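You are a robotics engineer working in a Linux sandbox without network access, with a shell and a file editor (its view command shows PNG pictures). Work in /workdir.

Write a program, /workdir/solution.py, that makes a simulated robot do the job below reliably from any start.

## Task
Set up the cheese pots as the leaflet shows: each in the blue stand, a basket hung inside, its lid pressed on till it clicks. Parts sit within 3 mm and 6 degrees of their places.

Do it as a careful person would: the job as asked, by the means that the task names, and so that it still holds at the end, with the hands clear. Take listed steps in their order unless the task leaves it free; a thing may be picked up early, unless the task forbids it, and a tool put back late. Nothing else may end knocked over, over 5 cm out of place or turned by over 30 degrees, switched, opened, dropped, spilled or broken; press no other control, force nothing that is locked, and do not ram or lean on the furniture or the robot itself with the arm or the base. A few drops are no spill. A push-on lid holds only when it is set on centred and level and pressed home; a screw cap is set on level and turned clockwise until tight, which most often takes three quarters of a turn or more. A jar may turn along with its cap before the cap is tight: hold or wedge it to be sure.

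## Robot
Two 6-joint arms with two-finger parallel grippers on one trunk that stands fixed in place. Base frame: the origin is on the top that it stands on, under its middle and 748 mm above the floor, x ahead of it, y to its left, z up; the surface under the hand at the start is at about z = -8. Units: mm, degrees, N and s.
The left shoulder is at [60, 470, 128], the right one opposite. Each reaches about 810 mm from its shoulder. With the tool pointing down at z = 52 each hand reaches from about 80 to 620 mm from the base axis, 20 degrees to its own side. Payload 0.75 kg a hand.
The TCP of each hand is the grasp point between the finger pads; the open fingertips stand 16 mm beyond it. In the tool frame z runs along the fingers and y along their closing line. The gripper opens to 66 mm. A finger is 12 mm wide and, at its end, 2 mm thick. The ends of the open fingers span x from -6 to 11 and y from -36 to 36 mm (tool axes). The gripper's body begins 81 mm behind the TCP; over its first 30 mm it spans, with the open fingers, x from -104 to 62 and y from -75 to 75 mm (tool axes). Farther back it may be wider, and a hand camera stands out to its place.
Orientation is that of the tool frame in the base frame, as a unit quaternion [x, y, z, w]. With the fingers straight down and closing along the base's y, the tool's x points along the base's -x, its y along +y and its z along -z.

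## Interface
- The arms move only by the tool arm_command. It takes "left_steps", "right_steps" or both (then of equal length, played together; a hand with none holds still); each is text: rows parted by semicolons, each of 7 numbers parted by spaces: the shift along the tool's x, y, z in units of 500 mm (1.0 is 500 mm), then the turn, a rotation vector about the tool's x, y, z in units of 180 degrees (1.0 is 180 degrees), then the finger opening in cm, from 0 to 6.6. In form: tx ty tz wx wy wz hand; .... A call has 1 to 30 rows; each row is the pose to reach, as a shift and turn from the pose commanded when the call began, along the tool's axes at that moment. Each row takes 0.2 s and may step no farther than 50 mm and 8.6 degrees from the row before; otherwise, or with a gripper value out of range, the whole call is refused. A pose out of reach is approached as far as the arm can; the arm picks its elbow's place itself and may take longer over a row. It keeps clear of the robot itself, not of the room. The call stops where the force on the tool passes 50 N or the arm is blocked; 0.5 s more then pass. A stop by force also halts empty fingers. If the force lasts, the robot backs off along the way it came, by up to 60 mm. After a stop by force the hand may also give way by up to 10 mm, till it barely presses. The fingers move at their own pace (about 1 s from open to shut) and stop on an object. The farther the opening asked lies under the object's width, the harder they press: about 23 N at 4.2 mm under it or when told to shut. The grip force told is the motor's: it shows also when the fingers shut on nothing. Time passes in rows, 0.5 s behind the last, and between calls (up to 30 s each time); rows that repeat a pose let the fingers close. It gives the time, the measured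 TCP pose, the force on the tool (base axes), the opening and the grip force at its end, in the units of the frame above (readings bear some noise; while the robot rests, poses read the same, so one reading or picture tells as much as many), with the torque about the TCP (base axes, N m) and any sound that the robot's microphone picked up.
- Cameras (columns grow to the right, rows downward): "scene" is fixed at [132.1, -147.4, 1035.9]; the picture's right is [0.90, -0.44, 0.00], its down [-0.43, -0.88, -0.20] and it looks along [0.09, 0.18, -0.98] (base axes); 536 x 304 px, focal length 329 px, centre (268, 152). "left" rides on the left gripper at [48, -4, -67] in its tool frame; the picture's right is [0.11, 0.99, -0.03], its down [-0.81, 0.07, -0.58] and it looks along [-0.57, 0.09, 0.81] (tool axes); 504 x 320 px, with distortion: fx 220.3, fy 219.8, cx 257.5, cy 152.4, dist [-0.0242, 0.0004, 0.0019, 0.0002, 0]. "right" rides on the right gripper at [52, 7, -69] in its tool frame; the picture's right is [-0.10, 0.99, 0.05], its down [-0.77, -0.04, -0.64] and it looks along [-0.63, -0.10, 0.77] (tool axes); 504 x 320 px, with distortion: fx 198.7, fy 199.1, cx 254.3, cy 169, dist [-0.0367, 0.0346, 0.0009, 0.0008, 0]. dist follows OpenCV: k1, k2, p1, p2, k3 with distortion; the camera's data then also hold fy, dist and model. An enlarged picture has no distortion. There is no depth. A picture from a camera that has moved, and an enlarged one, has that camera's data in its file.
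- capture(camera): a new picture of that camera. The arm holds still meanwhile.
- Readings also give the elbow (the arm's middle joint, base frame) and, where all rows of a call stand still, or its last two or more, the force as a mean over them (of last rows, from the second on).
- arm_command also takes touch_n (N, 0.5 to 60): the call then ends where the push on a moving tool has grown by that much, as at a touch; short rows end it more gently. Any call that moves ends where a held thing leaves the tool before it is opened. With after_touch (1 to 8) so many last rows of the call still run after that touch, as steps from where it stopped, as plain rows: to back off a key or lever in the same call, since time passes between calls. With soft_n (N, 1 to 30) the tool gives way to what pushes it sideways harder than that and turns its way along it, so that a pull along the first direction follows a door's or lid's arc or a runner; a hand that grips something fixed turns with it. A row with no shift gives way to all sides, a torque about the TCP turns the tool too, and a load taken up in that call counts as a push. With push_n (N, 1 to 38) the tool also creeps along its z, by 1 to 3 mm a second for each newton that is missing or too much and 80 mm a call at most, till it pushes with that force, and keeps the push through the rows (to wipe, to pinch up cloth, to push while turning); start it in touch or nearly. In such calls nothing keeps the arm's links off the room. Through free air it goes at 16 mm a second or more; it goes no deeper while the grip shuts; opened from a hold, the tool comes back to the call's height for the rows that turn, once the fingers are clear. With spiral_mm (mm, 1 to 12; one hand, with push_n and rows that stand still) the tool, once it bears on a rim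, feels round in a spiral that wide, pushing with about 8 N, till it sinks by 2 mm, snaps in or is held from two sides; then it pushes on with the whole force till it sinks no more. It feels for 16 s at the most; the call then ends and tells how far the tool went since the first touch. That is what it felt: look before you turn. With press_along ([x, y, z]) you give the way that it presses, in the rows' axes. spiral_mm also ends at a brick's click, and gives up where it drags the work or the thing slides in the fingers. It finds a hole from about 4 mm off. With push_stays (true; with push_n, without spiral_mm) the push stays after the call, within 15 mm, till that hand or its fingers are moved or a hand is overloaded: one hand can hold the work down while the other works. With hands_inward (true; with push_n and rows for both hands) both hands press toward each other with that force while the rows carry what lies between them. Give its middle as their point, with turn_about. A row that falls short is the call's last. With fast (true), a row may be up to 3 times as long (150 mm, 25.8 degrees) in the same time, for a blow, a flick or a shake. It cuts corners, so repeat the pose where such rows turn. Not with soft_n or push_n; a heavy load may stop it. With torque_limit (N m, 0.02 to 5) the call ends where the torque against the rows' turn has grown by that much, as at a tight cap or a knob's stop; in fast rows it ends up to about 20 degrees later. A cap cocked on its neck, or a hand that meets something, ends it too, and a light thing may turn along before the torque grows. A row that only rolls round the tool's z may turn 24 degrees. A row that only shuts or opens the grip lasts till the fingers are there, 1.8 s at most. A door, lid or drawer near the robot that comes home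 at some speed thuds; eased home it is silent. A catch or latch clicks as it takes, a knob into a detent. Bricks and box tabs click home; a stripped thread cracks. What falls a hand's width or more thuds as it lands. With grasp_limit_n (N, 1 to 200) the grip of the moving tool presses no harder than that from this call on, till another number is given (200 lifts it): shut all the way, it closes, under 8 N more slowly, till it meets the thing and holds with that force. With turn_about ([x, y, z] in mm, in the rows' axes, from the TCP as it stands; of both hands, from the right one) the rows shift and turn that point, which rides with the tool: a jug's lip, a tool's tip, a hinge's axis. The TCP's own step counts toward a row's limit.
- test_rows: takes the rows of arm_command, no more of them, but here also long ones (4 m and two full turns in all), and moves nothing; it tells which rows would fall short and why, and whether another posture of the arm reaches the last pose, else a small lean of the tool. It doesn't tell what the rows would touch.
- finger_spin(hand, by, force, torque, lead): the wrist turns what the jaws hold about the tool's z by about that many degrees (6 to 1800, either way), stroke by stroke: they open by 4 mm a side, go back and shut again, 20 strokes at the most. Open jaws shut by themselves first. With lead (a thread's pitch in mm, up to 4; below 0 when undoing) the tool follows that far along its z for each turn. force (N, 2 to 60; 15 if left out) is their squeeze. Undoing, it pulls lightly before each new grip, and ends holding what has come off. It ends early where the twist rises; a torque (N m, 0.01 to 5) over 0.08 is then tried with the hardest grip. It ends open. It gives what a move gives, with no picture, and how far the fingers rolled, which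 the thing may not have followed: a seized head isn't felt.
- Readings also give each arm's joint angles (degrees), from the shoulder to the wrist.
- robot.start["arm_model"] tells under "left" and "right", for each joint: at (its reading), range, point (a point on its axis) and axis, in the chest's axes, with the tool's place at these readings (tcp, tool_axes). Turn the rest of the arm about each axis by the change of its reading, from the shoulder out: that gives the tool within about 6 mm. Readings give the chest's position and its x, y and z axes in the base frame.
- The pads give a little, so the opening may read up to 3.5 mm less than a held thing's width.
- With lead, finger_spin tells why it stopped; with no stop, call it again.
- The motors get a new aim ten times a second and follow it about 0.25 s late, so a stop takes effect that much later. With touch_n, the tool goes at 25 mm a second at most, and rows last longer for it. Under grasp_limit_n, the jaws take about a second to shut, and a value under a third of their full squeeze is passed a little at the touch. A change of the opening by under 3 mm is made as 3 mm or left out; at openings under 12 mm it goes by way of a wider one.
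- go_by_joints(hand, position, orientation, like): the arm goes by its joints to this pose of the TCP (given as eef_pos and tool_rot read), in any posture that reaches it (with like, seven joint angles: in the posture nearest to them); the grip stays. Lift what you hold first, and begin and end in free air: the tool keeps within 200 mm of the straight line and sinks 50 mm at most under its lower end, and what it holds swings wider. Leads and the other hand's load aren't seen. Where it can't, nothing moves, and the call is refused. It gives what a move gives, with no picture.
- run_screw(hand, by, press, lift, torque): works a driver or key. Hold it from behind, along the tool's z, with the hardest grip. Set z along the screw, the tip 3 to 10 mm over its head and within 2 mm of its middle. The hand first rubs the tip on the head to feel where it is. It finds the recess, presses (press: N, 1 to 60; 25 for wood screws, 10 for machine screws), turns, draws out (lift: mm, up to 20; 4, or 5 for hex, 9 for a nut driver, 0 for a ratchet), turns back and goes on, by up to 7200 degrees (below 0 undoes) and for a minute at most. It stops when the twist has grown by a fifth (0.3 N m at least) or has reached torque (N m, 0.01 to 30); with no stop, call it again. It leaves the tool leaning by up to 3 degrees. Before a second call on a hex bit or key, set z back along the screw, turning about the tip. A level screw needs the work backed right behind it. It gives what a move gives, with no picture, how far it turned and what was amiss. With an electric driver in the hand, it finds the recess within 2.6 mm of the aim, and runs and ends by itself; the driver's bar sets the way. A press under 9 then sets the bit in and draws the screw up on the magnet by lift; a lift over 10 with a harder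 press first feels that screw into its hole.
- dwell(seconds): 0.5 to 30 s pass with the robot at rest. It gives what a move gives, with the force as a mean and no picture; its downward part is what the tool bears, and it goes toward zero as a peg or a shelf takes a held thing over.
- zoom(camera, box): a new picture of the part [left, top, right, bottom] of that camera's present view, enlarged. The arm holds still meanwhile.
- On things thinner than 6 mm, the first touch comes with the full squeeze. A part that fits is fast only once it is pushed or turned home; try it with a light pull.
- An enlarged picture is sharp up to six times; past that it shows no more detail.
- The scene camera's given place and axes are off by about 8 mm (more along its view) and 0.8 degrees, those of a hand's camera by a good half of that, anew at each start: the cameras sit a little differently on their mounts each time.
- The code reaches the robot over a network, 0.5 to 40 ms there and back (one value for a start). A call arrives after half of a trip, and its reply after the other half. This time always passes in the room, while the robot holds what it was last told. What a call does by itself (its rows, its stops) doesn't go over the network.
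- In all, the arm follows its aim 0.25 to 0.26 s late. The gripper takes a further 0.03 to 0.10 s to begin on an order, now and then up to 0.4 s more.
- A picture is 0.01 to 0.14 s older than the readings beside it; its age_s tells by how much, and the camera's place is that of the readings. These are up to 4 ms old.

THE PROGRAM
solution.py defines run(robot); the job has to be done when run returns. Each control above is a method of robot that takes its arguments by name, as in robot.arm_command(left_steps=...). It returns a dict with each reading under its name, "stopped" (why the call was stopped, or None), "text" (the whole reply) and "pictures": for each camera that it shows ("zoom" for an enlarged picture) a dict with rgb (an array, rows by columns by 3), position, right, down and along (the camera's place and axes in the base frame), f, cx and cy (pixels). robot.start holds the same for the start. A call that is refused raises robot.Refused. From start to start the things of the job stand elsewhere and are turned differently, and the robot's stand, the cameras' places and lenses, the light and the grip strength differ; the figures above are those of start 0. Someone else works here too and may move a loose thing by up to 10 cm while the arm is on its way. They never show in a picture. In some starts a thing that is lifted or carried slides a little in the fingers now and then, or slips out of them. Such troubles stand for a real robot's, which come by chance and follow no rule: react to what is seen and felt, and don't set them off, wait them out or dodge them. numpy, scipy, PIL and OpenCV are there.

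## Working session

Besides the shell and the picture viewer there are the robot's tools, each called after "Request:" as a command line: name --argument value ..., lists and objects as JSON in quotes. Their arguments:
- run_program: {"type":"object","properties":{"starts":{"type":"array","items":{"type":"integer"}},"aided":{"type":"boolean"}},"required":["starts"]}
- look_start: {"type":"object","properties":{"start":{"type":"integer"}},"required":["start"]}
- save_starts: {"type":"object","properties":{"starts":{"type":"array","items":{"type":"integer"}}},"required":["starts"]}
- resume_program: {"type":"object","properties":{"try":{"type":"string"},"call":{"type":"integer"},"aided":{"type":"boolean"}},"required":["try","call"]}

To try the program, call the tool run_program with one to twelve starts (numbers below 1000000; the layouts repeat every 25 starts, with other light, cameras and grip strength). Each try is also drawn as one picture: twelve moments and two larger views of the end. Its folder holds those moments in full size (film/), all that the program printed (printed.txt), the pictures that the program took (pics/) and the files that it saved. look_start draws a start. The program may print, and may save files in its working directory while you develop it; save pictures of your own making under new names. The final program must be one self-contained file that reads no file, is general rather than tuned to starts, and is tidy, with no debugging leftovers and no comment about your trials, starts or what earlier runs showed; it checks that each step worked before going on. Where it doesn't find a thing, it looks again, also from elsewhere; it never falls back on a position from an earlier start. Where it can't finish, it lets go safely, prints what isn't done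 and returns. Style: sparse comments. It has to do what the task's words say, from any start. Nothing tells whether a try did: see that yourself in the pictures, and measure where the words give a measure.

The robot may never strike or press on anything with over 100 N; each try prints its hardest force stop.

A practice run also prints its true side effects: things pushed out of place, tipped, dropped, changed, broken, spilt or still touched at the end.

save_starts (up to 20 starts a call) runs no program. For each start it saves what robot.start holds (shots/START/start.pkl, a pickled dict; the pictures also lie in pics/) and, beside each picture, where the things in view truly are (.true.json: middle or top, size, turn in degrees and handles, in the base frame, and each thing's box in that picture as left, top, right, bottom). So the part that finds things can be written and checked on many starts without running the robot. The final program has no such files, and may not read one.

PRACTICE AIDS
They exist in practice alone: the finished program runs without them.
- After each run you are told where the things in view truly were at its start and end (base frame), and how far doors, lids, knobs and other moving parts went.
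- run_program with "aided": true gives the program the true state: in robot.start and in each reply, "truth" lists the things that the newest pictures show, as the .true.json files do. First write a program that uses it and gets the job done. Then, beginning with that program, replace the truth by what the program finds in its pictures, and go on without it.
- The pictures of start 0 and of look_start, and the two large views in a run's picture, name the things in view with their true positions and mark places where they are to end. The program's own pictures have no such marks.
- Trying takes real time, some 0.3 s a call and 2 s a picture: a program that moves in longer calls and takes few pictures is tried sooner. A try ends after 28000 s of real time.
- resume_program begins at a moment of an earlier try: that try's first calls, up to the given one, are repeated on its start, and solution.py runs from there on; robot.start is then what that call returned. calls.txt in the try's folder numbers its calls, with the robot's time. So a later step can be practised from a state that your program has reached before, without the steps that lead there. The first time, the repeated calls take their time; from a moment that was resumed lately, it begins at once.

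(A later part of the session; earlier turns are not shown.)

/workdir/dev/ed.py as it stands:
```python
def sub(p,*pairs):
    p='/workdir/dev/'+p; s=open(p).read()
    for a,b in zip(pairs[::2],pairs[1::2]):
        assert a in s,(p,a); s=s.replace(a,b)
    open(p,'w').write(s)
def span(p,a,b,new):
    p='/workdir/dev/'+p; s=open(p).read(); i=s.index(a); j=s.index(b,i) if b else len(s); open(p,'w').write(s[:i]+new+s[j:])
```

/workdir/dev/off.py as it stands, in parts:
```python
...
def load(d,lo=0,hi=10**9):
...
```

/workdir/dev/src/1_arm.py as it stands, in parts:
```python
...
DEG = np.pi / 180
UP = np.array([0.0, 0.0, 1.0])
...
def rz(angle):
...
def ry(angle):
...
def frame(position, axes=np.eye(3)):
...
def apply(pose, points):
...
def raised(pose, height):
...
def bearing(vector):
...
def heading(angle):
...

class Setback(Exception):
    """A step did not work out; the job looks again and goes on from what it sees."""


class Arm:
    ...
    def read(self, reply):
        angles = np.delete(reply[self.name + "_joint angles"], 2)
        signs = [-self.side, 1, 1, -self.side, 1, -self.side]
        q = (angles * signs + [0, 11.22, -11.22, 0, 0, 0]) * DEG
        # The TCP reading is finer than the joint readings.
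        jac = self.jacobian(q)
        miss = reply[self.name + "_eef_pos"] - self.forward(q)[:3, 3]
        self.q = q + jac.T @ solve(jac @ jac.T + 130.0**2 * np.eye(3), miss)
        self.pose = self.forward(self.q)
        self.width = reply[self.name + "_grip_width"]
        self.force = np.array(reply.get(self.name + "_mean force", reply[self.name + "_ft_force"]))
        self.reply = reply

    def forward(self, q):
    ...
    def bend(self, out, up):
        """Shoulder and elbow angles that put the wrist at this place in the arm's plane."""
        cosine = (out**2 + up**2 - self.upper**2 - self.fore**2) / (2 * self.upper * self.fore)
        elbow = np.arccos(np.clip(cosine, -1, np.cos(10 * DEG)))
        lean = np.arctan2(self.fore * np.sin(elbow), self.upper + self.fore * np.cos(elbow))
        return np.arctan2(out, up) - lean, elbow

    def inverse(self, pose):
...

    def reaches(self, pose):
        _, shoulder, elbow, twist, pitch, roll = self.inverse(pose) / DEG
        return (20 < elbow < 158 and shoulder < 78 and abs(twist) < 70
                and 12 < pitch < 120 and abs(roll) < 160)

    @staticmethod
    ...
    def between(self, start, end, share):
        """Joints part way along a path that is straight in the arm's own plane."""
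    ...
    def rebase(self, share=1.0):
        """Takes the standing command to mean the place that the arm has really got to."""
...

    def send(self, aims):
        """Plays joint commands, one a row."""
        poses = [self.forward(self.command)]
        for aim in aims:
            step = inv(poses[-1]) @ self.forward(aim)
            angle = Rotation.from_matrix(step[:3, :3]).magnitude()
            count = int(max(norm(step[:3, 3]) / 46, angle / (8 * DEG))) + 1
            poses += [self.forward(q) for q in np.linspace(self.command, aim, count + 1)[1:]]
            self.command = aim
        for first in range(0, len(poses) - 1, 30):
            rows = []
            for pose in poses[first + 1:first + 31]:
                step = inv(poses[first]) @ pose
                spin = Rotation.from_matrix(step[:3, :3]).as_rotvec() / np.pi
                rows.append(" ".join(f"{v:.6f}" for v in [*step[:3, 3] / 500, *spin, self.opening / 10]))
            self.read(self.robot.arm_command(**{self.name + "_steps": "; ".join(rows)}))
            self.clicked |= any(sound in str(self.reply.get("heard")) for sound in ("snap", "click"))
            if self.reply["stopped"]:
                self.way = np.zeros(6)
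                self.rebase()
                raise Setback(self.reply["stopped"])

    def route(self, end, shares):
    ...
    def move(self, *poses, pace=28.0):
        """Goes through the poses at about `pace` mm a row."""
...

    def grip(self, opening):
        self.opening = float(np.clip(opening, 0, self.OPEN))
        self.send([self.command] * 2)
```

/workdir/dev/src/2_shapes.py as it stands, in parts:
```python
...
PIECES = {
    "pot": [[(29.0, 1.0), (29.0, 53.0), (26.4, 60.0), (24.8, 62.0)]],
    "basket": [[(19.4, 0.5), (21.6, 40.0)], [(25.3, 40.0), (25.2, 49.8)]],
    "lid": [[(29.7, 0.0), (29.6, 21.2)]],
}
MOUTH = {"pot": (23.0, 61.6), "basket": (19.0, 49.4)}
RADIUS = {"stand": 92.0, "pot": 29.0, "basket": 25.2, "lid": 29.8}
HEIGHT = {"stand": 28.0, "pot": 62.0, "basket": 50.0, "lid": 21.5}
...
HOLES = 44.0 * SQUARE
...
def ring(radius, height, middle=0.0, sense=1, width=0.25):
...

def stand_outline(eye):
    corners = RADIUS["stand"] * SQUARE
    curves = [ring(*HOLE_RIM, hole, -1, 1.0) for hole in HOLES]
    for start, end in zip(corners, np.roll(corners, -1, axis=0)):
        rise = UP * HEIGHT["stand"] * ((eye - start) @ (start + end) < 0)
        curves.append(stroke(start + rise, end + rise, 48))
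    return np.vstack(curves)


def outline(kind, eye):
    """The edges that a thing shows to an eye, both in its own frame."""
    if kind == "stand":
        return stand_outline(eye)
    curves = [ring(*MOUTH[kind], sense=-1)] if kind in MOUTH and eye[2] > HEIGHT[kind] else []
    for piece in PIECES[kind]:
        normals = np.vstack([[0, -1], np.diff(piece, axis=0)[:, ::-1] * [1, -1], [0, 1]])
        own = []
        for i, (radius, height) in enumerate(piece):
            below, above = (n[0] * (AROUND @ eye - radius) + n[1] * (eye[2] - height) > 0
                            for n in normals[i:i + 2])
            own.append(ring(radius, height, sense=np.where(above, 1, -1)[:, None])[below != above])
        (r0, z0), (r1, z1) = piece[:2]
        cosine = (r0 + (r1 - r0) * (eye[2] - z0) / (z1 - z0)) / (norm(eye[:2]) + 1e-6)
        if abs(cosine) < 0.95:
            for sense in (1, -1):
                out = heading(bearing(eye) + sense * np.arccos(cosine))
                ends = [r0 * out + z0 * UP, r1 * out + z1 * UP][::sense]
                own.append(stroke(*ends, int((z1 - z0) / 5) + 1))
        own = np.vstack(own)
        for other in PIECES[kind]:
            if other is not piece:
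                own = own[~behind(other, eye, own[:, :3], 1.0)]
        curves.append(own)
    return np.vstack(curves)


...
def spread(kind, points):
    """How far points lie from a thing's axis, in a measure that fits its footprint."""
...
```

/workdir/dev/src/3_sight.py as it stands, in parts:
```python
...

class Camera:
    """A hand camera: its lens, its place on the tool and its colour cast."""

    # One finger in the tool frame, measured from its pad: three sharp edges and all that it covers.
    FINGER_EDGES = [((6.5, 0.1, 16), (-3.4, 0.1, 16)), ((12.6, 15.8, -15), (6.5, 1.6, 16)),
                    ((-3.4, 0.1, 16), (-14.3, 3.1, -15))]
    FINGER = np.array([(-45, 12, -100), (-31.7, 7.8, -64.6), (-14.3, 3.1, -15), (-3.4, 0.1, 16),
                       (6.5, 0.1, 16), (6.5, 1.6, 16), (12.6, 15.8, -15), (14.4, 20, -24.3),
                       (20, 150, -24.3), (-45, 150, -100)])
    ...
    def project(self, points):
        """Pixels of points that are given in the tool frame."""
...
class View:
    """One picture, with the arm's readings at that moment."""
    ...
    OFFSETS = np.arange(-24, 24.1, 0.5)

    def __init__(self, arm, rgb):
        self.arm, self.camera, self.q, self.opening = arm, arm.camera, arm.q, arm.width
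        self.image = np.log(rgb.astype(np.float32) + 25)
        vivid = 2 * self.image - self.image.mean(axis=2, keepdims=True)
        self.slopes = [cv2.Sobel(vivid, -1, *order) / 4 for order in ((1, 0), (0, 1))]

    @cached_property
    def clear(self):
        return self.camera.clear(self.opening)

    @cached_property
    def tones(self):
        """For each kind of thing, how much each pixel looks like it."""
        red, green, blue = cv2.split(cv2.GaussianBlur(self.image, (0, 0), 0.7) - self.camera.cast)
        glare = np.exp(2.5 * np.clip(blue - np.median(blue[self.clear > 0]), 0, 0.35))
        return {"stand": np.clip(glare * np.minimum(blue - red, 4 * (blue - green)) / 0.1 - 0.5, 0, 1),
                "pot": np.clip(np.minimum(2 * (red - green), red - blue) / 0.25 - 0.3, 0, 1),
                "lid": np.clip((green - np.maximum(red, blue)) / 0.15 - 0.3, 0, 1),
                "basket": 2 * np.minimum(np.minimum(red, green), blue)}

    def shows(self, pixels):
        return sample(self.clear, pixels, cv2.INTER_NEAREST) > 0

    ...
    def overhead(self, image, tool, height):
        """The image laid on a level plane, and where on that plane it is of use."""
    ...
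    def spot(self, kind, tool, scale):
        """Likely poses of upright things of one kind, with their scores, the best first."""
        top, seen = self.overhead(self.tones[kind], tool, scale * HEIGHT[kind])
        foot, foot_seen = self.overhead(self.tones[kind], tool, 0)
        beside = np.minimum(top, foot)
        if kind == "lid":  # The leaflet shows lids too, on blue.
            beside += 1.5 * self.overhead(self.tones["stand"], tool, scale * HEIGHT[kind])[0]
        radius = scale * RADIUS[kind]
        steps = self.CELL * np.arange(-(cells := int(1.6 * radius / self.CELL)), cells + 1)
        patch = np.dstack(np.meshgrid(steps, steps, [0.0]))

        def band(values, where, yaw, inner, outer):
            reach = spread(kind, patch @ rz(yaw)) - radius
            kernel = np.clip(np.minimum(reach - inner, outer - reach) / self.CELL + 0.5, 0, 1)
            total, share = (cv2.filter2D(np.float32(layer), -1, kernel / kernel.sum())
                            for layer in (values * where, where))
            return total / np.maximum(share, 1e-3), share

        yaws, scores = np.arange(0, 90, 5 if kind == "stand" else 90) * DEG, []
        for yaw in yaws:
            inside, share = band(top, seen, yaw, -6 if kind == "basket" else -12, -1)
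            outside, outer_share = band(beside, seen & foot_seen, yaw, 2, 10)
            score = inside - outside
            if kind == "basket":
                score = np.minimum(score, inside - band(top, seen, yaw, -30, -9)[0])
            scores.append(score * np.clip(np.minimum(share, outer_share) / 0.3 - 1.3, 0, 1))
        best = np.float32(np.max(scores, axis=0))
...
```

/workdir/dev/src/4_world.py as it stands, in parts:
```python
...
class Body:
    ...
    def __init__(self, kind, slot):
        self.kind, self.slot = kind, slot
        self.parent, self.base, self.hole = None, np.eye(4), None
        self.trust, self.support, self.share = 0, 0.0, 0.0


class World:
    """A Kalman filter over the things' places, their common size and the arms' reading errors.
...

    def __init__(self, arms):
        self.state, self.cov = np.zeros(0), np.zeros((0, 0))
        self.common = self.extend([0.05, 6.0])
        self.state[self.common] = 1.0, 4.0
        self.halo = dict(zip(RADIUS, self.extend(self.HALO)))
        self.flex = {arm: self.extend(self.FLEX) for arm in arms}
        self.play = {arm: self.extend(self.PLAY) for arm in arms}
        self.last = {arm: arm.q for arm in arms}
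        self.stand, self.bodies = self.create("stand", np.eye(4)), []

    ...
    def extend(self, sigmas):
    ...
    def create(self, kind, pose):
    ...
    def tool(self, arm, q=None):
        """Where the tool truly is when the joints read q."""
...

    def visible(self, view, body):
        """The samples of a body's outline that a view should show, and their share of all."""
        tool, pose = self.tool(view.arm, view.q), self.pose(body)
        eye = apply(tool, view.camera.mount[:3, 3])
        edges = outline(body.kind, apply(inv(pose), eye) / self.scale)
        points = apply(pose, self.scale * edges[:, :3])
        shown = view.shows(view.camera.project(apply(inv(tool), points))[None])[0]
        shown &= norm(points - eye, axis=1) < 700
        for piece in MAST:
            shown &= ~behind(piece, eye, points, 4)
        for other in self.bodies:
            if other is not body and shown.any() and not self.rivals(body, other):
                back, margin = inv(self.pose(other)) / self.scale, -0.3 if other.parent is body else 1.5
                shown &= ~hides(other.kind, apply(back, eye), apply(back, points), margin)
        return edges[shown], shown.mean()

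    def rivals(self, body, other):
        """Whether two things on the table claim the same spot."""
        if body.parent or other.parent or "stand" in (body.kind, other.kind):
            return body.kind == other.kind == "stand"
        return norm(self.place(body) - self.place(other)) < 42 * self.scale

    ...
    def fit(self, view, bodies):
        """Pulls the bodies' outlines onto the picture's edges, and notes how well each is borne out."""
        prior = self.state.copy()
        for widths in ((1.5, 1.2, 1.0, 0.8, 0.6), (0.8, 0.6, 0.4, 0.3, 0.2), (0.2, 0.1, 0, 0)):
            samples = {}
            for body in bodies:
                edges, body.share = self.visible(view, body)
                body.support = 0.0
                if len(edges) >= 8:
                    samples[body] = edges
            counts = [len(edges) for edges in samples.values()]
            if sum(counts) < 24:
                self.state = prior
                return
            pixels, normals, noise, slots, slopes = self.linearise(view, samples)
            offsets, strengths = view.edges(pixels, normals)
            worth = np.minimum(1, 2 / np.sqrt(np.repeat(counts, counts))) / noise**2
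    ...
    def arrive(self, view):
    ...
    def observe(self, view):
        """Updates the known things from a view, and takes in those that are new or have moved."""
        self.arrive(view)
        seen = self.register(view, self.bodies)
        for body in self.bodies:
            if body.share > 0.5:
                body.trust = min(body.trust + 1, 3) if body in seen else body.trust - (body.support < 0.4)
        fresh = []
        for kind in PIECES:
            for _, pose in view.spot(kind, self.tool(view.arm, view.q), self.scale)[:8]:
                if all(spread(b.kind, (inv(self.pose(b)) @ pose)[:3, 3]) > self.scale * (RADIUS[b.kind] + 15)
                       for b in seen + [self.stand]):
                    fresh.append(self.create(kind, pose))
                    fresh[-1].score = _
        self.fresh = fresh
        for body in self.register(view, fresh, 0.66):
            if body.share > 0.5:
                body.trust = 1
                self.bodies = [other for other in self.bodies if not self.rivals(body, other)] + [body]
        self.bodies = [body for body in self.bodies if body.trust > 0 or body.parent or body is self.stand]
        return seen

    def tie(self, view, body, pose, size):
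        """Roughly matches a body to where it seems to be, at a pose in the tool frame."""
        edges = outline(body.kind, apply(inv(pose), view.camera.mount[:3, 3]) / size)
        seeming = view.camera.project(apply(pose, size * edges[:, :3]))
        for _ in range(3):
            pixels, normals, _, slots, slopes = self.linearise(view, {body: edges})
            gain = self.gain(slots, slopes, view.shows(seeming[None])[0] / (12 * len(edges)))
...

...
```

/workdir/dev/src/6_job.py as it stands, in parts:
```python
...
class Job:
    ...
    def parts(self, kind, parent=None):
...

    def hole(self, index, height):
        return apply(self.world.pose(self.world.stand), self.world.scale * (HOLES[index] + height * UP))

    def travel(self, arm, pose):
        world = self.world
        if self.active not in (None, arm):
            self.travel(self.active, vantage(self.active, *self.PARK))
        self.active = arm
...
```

```bash
cd /workdir/dev; cp -r src src_v1
python3 - <<'E'
from ed import *
sub('src/1_arm.py',
'''class Setback(Exception):
    """A step did not work out; the job looks again and goes on from what it sees."""
''','''def wrapped(angle):
    return (angle + np.pi) % (2 * np.pi) - np.pi


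def lean(axis, yaw):
    """The angle by which an axis leans from the vertical toward a bearing."""
    return np.arctan2(axis @ heading(yaw), axis[2])


class Setback(Exception):
    """A step did not work out; the job looks again and goes on from what it sees."""
''',
'abs(twist) < 70','abs(twist) < 95',
'''        lean = np.arctan2(self.fore * np.sin(elbow), self.upper + self.fore * np.cos(elbow))
        return np.arctan2(out, up) - lean, elbow''','''        inner = np.arctan2(self.fore * np.sin(elbow), self.upper + self.fore * np.cos(elbow))
        return np.arctan2(out, up) - inner, elbow''',
'        self.reply = reply\n','',
'def send(self, aims):','def send(self, aims, **options):',
'''            self.read(self.robot.arm_command(**{self.name + "_steps": "; ".join(rows)}))
            self.clicked |= any(sound in str(self.reply.get("heard")) for sound in ("snap", "click"))
            if self.reply["stopped"]:
                self.way = np.zeros(6)
                self.rebase()
                raise Setback(self.reply["stopped"])
''','''            try:
                reply = self.robot.arm_command(**{self.name + "_steps": "; ".join(rows)}, **options)
                self.read(reply)
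            except self.robot.Refused as refusal:
                reply = {"stopped": f"refused: {refusal}"}
            self.clicked |= any(sound in str(reply.get("heard")) for sound in ("snap", "click"))
            if reply["stopped"]:
                self.way = np.zeros(6)
                self.rebase()
                raise Setback(reply["stopped"])
''')
span('src/1_arm.py','    def grip(self',None,'''    def grip(self, opening, force):
        self.opening = opening
        self.send([self.command] * 3, grasp_limit_n=force)

    def shut(self):
        self.grip(0, 14)

    def release(self):
        """Eases the grip before opening it, or a light part may cling to one finger."""
        self.grip(0, 2)
        self.grip(self.OPEN, 2)
''')

sub('src/2_shapes.py',
'MOUTH = {"pot": (23.0, 61.6), "basket": (19.0, 49.4)}','MOUTH = {"pot": (23.0, 61.6), "basket": (19.0, 49.4), "lid": (26.7, 0.0)}',
'''    curves = [ring(*MOUTH[kind], sense=-1)] if kind in MOUTH and eye[2] > HEIGHT[kind] else []
''','''    outward = np.sign(MOUTH[kind][1] - HEIGHT[kind] / 2)
    curves = [ring(*MOUTH[kind], sense=-outward)] if outward * (eye[2] - MOUTH[kind][1]) > 0 else []
''',
'''def stand_outline(eye):''','''def hull(kind):
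    """Points all round a part."""
    return np.vstack([ring(*edge)[::3, :3] for piece in PIECES[kind] for edge in piece])


def stand_outline(eye):''')

sub('src/3_sight.py',
'''class Camera:''','''def band(values, where, reach, inner, outer):
    """The mean of a map between two distances round each cell, and the share of that band in sight."""
    kernel = np.clip(np.minimum(reach - inner, outer - reach) / View.CELL + 0.5, 0, 1)
    total, share = (cv2.filter2D(np.float32(layer), -1, kernel / kernel.sum()) for layer in (values * where, where))
    return total / np.maximum(share, 1e-3), share


def patch(radius):
    cells = int(radius / View.CELL)
    steps = View.CELL * np.arange(-cells, cells + 1)
    return np.dstack(np.meshgrid(steps, steps, [0.0]))


def summits(maps, apart, least=0.3):
    """The peaks of a pile of score maps as (score, map, place), the best first."""
    best = np.float32(np.max(maps, axis=0))
    peaks = (best > least) & (best == cv2.dilate(best, np.ones(patch(apart).shape[:2], np.uint8)))
    return sorted(zip(best[peaks], np.argmax(maps, axis=0)[peaks], View.GRID[peaks]), key=lambda peak: -peak[0])


class Camera:''',
'''    def shows(self, pixels):''','''    @cached_property
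    def lattice(self):
        """How much each pixel's surroundings look like a basket's slotted wall."""
        grey = self.image.mean(axis=2)
        slots = cv2.morphologyEx(grey, cv2.MORPH_BLACKHAT, np.ones((7, 7), np.uint8)) * self.clear
        slots *= grey + slots > np.median(grey[self.clear > 0]) - 0.25
        return cv2.morphologyEx(np.clip(slots / 0.1 - 1, 0, 1), cv2.MORPH_CLOSE, np.ones((13, 13), np.uint8))

    def shows(self, pixels):''')
span('src/3_sight.py','        radius = scale * RADIUS[kind]\n',None,'''        radius = scale * RADIUS[kind]
        yaws, scores = np.arange(0, 90, 5 if kind == "stand" else 90) * DEG, []
        for yaw in yaws:
            reach = spread(kind, patch(1.6 * radius) @ rz(yaw)) - radius
            inside, share = band(top, seen, reach, -6 if kind == "basket" else -12, -1)
            outside, outer_share = band(beside, seen & foot_seen, reach, 2, 10)
            score = inside - outside
            if kind == "basket":
                score = np.minimum(score, inside - band(top, seen, reach, -30, -9)[0])
            scores.append(score * np.clip(np.minimum(share, outer_share) / 0.3 - 1.3, 0, 1))
        return [(score, frame(place, rz(yaws[i]))) for score, i, place in summits(scores, 1.6 * radius)]
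''')

sub('src/4_world.py',
'''        self.trust, self.support, self.share = 0, 0.0, 0.0
''','''        self.trust, self.sure, self.shunted = 0, False, False
        # In the last view: how many outline samples were in sight, their share, and how many met an edge.
        self.count, self.share, self.support = 0, 0.0, 0.0
''',
'''    def __init__(self, arms):
        self.state''','''    ATTITUDES = [rz(yaw * DEG) @ ry(tilt * DEG) for tilt, step in ((0, 360), (35, 60), (90, 30), (145, 60), (180, 360))
                 for yaw in range(0, 360, step)]

    def __init__(self, arms):
        self.state''',
'''    def visible(self, view, body):''','''    def centre(self, body):
        return apply(self.pose(body), UP * self.scale * HEIGHT[body.kind] / 2)

    def shell(self, body):
        return apply(self.pose(body), self.scale * hull(body.kind))

    def beside(self, body, point):
        """How far a point lies outside a body's footprint."""
        offset = (point - self.centre(body)) @ rz(bearing(self.pose(body)[:, 0]))
        return spread(body.kind, offset) - self.scale * RADIUS[body.kind]

    def rest(self, body, pose):
        """Takes a part to lie loose at about this pose."""
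        if pose[2, 2] > np.cos(10 * DEG) and pose[2, 3] < 5:
            self.put(body, frame(pose[:3, 3] * [1, 1, 0]), self.LOOSE[body.kind])
        else:
            self.put(body, pose, [3, 3, 3, 4, 4, 0])

    def admit(self, body, trust):
        body.trust = trust
        self.bodies = [other for other in self.bodies if not self.rivals(body, other)] + [body]

    def visible(self, view, body):''',
'''        """Whether two things on the table claim the same spot."""''','''        """Whether two loose things claim the same spot."""''',
'return norm(self.place(body) - self.place(other)) < 42 * self.scale','return norm(self.centre(body) - self.centre(other)) < 40 * self.scale',
'''                body.support = 0.0
''','''                body.count, body.support = len(edges), 0.0
''',
'''                if all(spread(b.kind, (inv(self.pose(b)) @ pose)[:3, 3]) > self.scale * (RADIUS[b.kind] + 15)
                       for b in seen + [self.stand]):
                    fresh.append(self.create(kind, pose))
                    fresh[-1].score = _
        self.fresh = fresh
''','''                if all(self.beside(body, pose[:3, 3]) > 15 for body in seen + [self.stand]):
                    fresh.append(self.create(kind, pose))
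''',
'''                body.trust = 1
                self.bodies = [other for other in self.bodies if not self.rivals(body, other)] + [body]
        self.bodies = [body for''','''                self.admit(body, 1)
        self.bodies = [body for''',
'''    def tie(self, view''','''    def blobs(self, views, kind):
        """Places that look like a kind of part although no known part accounts for them, the best first."""
        strays = {view: (view.lattice if kind == "basket" else view.tones[kind]).copy() for view in views}
        for view, body in itertools.product(views, self.bodies):
            if body.kind == kind and body.sure and self.visible(view, body)[1] > 0:
                pixels = view.camera.project(apply(inv(self.tool(view.arm, view.q)), self.shell(body)))
                cv2.fillConvexPoly(strays[view], cv2.convexHull(pixels.round().astype(np.int32)), 0)
        levels, scores = (12, 28, 45, 62, 80, 100), []
        reach = spread(kind, patch(64)) - self.scale * RADIUS[kind]
        for level in levels:
            laid, seen = np.array([view.overhead(stray, self.tool(view.arm, view.q), level)
                                   for view, stray in strays.items()]).swapaxes(0, 1)
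            agreed = np.where(seen, laid, 1).min(axis=0)
            inside, share = band(agreed, seen.mean(axis=0), reach, -40, -4)
            score = (inside - band(agreed, seen.mean(axis=0), reach, 16, 28)[0]) * np.clip(share / 0.7, 0, 1)
            scores.append(score * ((self.beside(self.stand, View.GRID) < 10) | (level < 30)))
        return [place + UP * levels[i] for _, i, place in summits(scores, 45)]

    def locate(self, views, kind, point):
        """The part that the views show near a point, whichever way up it lies, or None."""
        body, trials = self.create(kind, np.eye(4)), []
        before = self.state, self.cov, self.last
        for axes in self.ATTITUDES:
            self.state, self.cov, self.last = (item.copy() for item in before)
            self.put(body, frame(point, axes) @ frame(-UP * self.scale * HEIGHT[kind] / 2), [9, 9, 9, 14, 14, 0])
            hits, count = 0, 1
            for view in views:
                self.arrive(view)
                self.fit(view, [body])
                hits, count = hits + body.support * body.count, count + body.count
            if hits > 0.68 * count and self.shell(body)[:, 2].min() > -15:
                trials.append((hits - 0.6 * count, self.pose(body)))
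            dbg('   trial', axes[:, 2], '->', self.centre(body), self.pose(body)[:3, 2], hits / count, hits - 0.6 * count)
        self.state, self.cov, self.last = before
        if not trials:
            return None
        self.rest(body, max(trials, key=lambda trial: trial[0])[1])
        return body

    def tie(self, view''')
E
cat > src/5_plan.py <<'E'


PINCH = np.array([1.0, 0.0, 11.0])
PINCH_HEIGHT = {"pot": 41.0, "basket": 45.0, "lid": 13.0}
SEAT = {"pot": 10.3, "basket": 32.3, "lid": 64.3}
BRINK = {"pot": 28.0, "basket": 72.3, "lid": 82.3}

Hold = namedtuple("Hold", "cost arm pose yaw")
Move = namedtuple("Move", "cost part hold hole yaw")


def cheapest(options):
    return min(options, key=lambda option: option[0])


def pinch_pose(point, yaw, pitch):
    """The tool pose that pinches at a point, the fingers leaning by `pitch` toward `yaw`."""
    return frame(point, rz(yaw) @ ry(np.pi - pitch)) @ frame(-PINCH)


def squared(pose, yaw):
    """A round part's pose once the fingers have shut on it across `yaw`."""
    return frame(pose[:3, 3], rz(yaw) @ ry(lean(pose[:3, 2], yaw)))


def vantage(arm, inward, reach, height, pitch):
    """A tool pose by its bearing and distance from the shoulder; angles in degrees."""
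    yaw = -arm.side * inward * DEG
    return frame(arm.shoulder * [1, 1, 0] + reach * heading(yaw) + height * UP, rz(yaw) @ ry(np.pi - pitch * DEG))


class Planner:
    """Chooses holds, places and paths that keep clear of the things on the table."""

    # Balls (x, y, z, radius) round one finger, measured from its pad, and round the gripper's body.
    FINGER = np.array([(1.5, 2, 11, 5), (0.5, 4, 1, 7), (-1, 8, -14, 11), (-5, 12, -35, 18), (-8, 14, -60, 25)])
    HAND = np.array([(52, 0, -76, 22), (40, 0, -105, 25), (0, 50, -105, 28), (0, -50, -105, 28),
                     (-35, 0, -115, 35), (-75, 0, -128, 32), (0, 0, -160, 45), (0, 0, -200, 45)])
    # Angles between the fingers and a part's axis, and what they cost in accuracy.
    SLANTS = np.array([-20, -10, 0, 8, 15, 21, 27, 33, 39, 45]) * DEG
    AWKWARD = 1.6 * (SLANTS / (15 * DEG)) ** 2 + 2 * (SLANTS / (24 * DEG)) ** 6
    SKEWS = np.array([0, 20, -20, 40, -40, 65, -65, 90, -90]) * DEG
    # Tilts in degrees at which a part may be set down, and their costs.
    RESTS = {0: 0, 10: 2, -10: 2, 20: 8, -20: 8, 90: 25, -90: 25}
    RELAY = 25

    def __init__(self, world, arms):
        self.world, self.arms = world, arms
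        self.ground = []

    def obstacles(self, skip=()):
        """Columns of: whether square, pose from the world, radius and height."""
        world = self.world
        posts = [(0, 0, 5000, 0), (0, 0, 52, 45), (0, 0, 34, 900), (-50, 0, 34, 900)]
        posts += [(*arm.shoulder[:2], *size) for arm in self.arms for size in ((62, 90), (50, 170))]
        shapes = [(False, frame([-x, -y, 100]), radius, height + 100) for x, y, radius, height in posts]
        shapes += [(b is world.stand, inv(world.pose(b)), world.scale * RADIUS[b.kind], world.scale * HEIGHT[b.kind])
                   for b in world.bodies if b not in skip and not isinstance(b.parent, Arm)]
        return [np.array(column) for column in zip(*shapes)]

    def balls(self, arm, pose, load=()):
        finger = self.FINGER + [0, arm.OPEN / 2, 0, 0]
        own = np.vstack([finger, finger * [1, -1, 1, 1], self.HAND, *load])
        q = arm.inverse(pose)
        forearm = np.outer([60, 120, 180], rz(q[0]) @ ry(q[1] + q[2]) @ -UP) + apply(pose, [0, 0, -arm.hand])
        return np.vstack([apply(pose, own[:, :3]), forearm]), np.r_[own[:, 3], 35, 35, 35]

    @staticmethod
    def clearance(centres, radii, obstacles):
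        square, back, radius, height = obstacles
        local = np.einsum("kij,nj->nki", back[:, :3, :3], centres) + back[:, :3, 3]
        across = np.where(square, spread("stand", local), spread("pot", local)) - radius
        along = abs(local[..., 2] - height / 2) - height / 2
        return np.min(np.hypot(across.clip(0), along.clip(0)).min(axis=1) - radii)

    def overhang(self, centres, radii):
        """How far balls reach toward the leaflet, which leans back somewhere beyond the things found."""
        limit = max(x - 0.3 * abs(y - centres[0, 1]) for x, y in self.ground)
        return np.max(centres[:, 0] - 0.5 * centres[:, 2] + 1.1 * radii) - max(limit, 280)

    def cost(self, arm, point, yaw, pitch, obstacles):
        """How risky it is to pinch at a point in this way."""
        pose = pinch_pose(point, yaw, pitch)
        if abs(pitch) > 56 * DEG or not (arm.reaches(pose) and arm.reaches(raised(pose, 135 - point[2]))):
            return np.inf
        balls = self.balls(arm, pose)
        gap = self.clearance(*balls, obstacles)
        if gap <= 0:
            return np.inf
        skew = abs(wrapped(yaw - bearing(point - arm.shoulder)))
        return ((pitch / (30 * DEG)) ** 2 + skew / (30 * DEG) + max(0, 10 - gap) ** 2 / 3
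                + max(0, self.overhang(*balls) + 12) / 5)

    def holds(self, arm, point, skip, axis=UP, slants=SLANTS):
        """For each slant, the best way to pinch a part with this axis at a point."""
        obstacles = self.obstacles(skip)
        yaws = [*(bearing(point - arm.shoulder) + self.SKEWS), bearing(axis), bearing(-axis)]
        ways = [[(yaw, wrapped(slant - lean(axis, yaw))) for yaw in yaws if abs(axis @ rz(yaw)[:, 1]) < 0.08]
                for slant in slants]
        return [cheapest(Hold(self.cost(arm, point, *way, obstacles), arm, pinch_pose(point, *way), way[0])
                         for way in choice) for choice in ways]

    def moves(self, parts, holes):
        """The easiest way to share loose parts among open holes; a move without a hole goes by the table."""
        world, kind, options = self.world, parts[0].kind, {}
        grip = UP * world.scale * PINCH_HEIGHT[kind]
        for arm in self.arms:
            puts = {hole: self.holds(arm, world.hole(hole, SEAT[kind]) + grip, world.stack(hole)) for hole in holes}
            for part in parts:
                pose = world.pose(part)
                # A part that is askew in its place stays with that place: it may be fast to the others there.
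                own = [hole for hole in holes if norm(pose[:3, 3] - world.hole(hole, SEAT[kind])) < 35]
                picks = self.holds(arm, apply(pose, grip), [part, *world.stack(*own)], pose[:3, 2])
                for hole in holes:
                    options.setdefault((part, hole), []).extend(
                        Move(extra + pick.cost + put.cost + 500 * (hole not in (own or holes)), part, pick, hole, put.yaw)
                        for extra, pick, put in zip(self.AWKWARD, picks, puts[hole]))
        for (part, _), moves in options.items():
            pick = cheapest(move.hold for move in moves)
            moves.append(Move(min(pick.cost + self.RELAY + 200 * part.shunted, 400), part, pick, None, None))
        return min(([cheapest(options[pair]) for pair in zip(parts, order)] for order in itertools.permutations(holes)),
                   key=lambda moves: sum(move.cost for move in moves))

    def clearings(self, part):
        """Free spots on the table with their costs; the best have room and suit both arms."""
        obstacles = [column[1:] for column in self.obstacles([part])]
        found = []
        for x, y in itertools.product(range(80, 441, 30), range(-330, 331, 30)):
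            spot = np.array([[x, y, 0.0]])
            room = min(self.clearance(spot, 30, obstacles), 15 - self.overhang(spot, 30))
            far = max(norm((spot[0] - arm.shoulder)[:2]) for arm in self.arms)
            if room > 15:
                found.append(((max(0, 45 - room) / 10) ** 2 + max(0, far - 520) / 25, spot[0]))
        return sorted(found, key=lambda option: option[0])

    def berth(self, part, arm, grip, clearings, limit=np.inf):
        """The cost and pose of the best place to set down a part; `grip` is the tool's pose on the part."""
        obstacles, best = self.obstacles([part]), (limit, None)
        for (tilt, extra), (price, spot), skew in itertools.product(self.RESTS.items(), clearings, self.SKEWS[:5]):
            pitch = wrapped(-lean(-grip[:3, 2], 0) - tilt * DEG)
            if extra + price + (pitch / (30 * DEG)) ** 2 >= best[0] or abs(pitch) > 56 * DEG:
                continue
            yaw = bearing(spot - arm.shoulder) + skew
            axes = rz(yaw) @ ry(tilt * DEG)
            shell = self.world.scale * hull(part.kind) @ axes.T
            pose = frame(spot - [*(shell.min(axis=0) + shell.max(axis=0))[:2] / 2, shell[:, 2].min()], axes)
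            cost = extra + price + self.cost(arm, apply(pose @ grip, PINCH), yaw, pitch, obstacles)
            if abs(tilt) == 90:
                cost += self.cost(arm, spot + UP * pose[2, 3], yaw, -tilt / 2 * DEG, obstacles)
            best = cheapest([best, (cost, pose)])
        return best

    def shunt(self, part):
        """The cost and hold of the best way to move a part to a free spot, turning it toward upright."""
        world, clearings = self.world, self.clearings(part)
        pose = world.pose(part)
        points = [apply(pose, UP * world.scale * PINCH_HEIGHT[part.kind])]
        if pose[2, 2] < 0.7:
            points += [apply(pose, UP * world.scale * HEIGHT[part.kind] * 0.38), world.centre(part) + 8 * UP]
        holds = [(hold.cost + extra, hold) for point, extra in zip(points, (0, 2, 20)) for arm in self.arms
                 for hold in self.holds(arm, point, [part], pose[:3, 2], np.arange(-180, 180, 7.5) * DEG)]
        best = np.inf, None
        for cost, hold in sorted(holds, key=lambda option: option[0]):
            if cost < best[0]:
                grip = inv(squared(pose, hold.yaw)) @ hold.pose
                more, place = self.berth(part, hold.arm, grip, clearings, best[0] - cost)
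                best = best if place is None else (cost + more, hold)
        return best

    def lookout(self, arm, point, back=130, height=230, aside=0):
        """A safe pose from which the camera looks down on a point."""
        offset = (point - arm.shoulder)[:2]
        inward = (aside / max(norm(offset), 250) - arm.side * bearing(offset)) / DEG
        for reach in np.arange(np.clip(norm(offset) - back, 200, 480), 180, -15):
            pitch = np.arctan2(norm(offset) - reach + 50, height + 70) / DEG - 22
            pose = vantage(arm, inward, reach, height, np.clip(pitch, -15, 25))
            balls = self.balls(arm, pose)
            if arm.reaches(pose) and self.clearance(*balls, self.obstacles()) > 25 and self.overhang(*balls) < -10:
                break
        return pose

    def path(self, arm, start, end, load=()):
        """Poses that lead up, across and down, as low as is safe and round the camera mast."""
        obstacles = self.obstacles()
        reaches = [norm((pose[:3, 3] - arm.shoulder)[:2]) for pose in (start, end)]
        options = []
        for tuck, rise in itertools.product((None, min(reaches), 250), range(0, 121, 15)):
            height = max(start[2, 3], end[2, 3]) + rise
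            corners = [raised(pose, height - pose[2, 3]) for pose in (start, end)]
            corners[1:1] = [frame((tuck - reach) * heading(bearing(pose[:3, 3] - arm.shoulder))) @ pose
                            for pose, reach in zip(corners, reaches) if tuck and reach > tuck]
            if options and not all(arm.reaches(pose, 6) for pose in corners):
                continue
            joints = [arm.inverse(pose) for pose in corners]
            swept = [self.balls(arm, arm.forward(arm.between(a, b, share)), load)
                     for a, b in zip(joints, joints[1:]) for share in np.linspace(0, 1, 24)]
            gap = self.clearance(*map(np.concatenate, zip(*swept)), obstacles)
            options.append((gap, corners))
            if gap > 14:
                break
        dbg('path gap', max(option[0] for option in options), len(options))
        poses = [start, *max(options, key=lambda option: round(option[0]))[1], end]
        return [b for a, b in zip(poses, poses[1:]) if norm(a - b) > 1e-6]
E
python3 - <<'E'
from ed import *
sub('src/1_arm.py','''    def reaches(self, pose):
        _, shoulder, elbow, twist, pitch, roll = self.inverse(pose) / DEG
        return (20 < elbow < 158 and shoulder < 78 and abs(twist) < 95
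                and 12 < pitch < 120 and abs(roll) < 160)
''','''    def reaches(self, pose, grace=0):
        _, shoulder, elbow, twist, pitch, roll = self.inverse(pose) / DEG
        return (20 - grace < elbow < 158 and shoulder < 78 and abs(twist) < 95 + grace
                and 12 - grace < pitch < 120 + grace and abs(roll) < 160 + grace)
''')
sub('src/4_world.py','''    def centre(self, body):''','''    def hole(self, index, height):
        return apply(self.pose(self.stand), self.scale * (HOLES[index] + height * UP))

    def stack(self, *holes):
        return [body for body in self.bodies if body.hole in holes]

    def centre(self, body):''')
E
python3 - <<'E'
import pickle
st=pickle.load(open('/workdir/runs/014_start8/rec.pkl','rb'))[0]; print(st['arm_model']['left']['range'],st['arm_model']['right']['range'])
E
```

```text
[[-175.0, 175.0], [-104.0, 70.0], [0.0, 0.0], [2.0, 178.0], [-175.0, 175.0], [-105.0, 126.0], [-175.0, 175.0]] [[-175.0, 175.0], [-104.0, 70.0], [0.0, 0.0], [2.0, 178.0], [-175.0, 175.0], [-105.0, 126.0], [-175.0, 175.0]]
```

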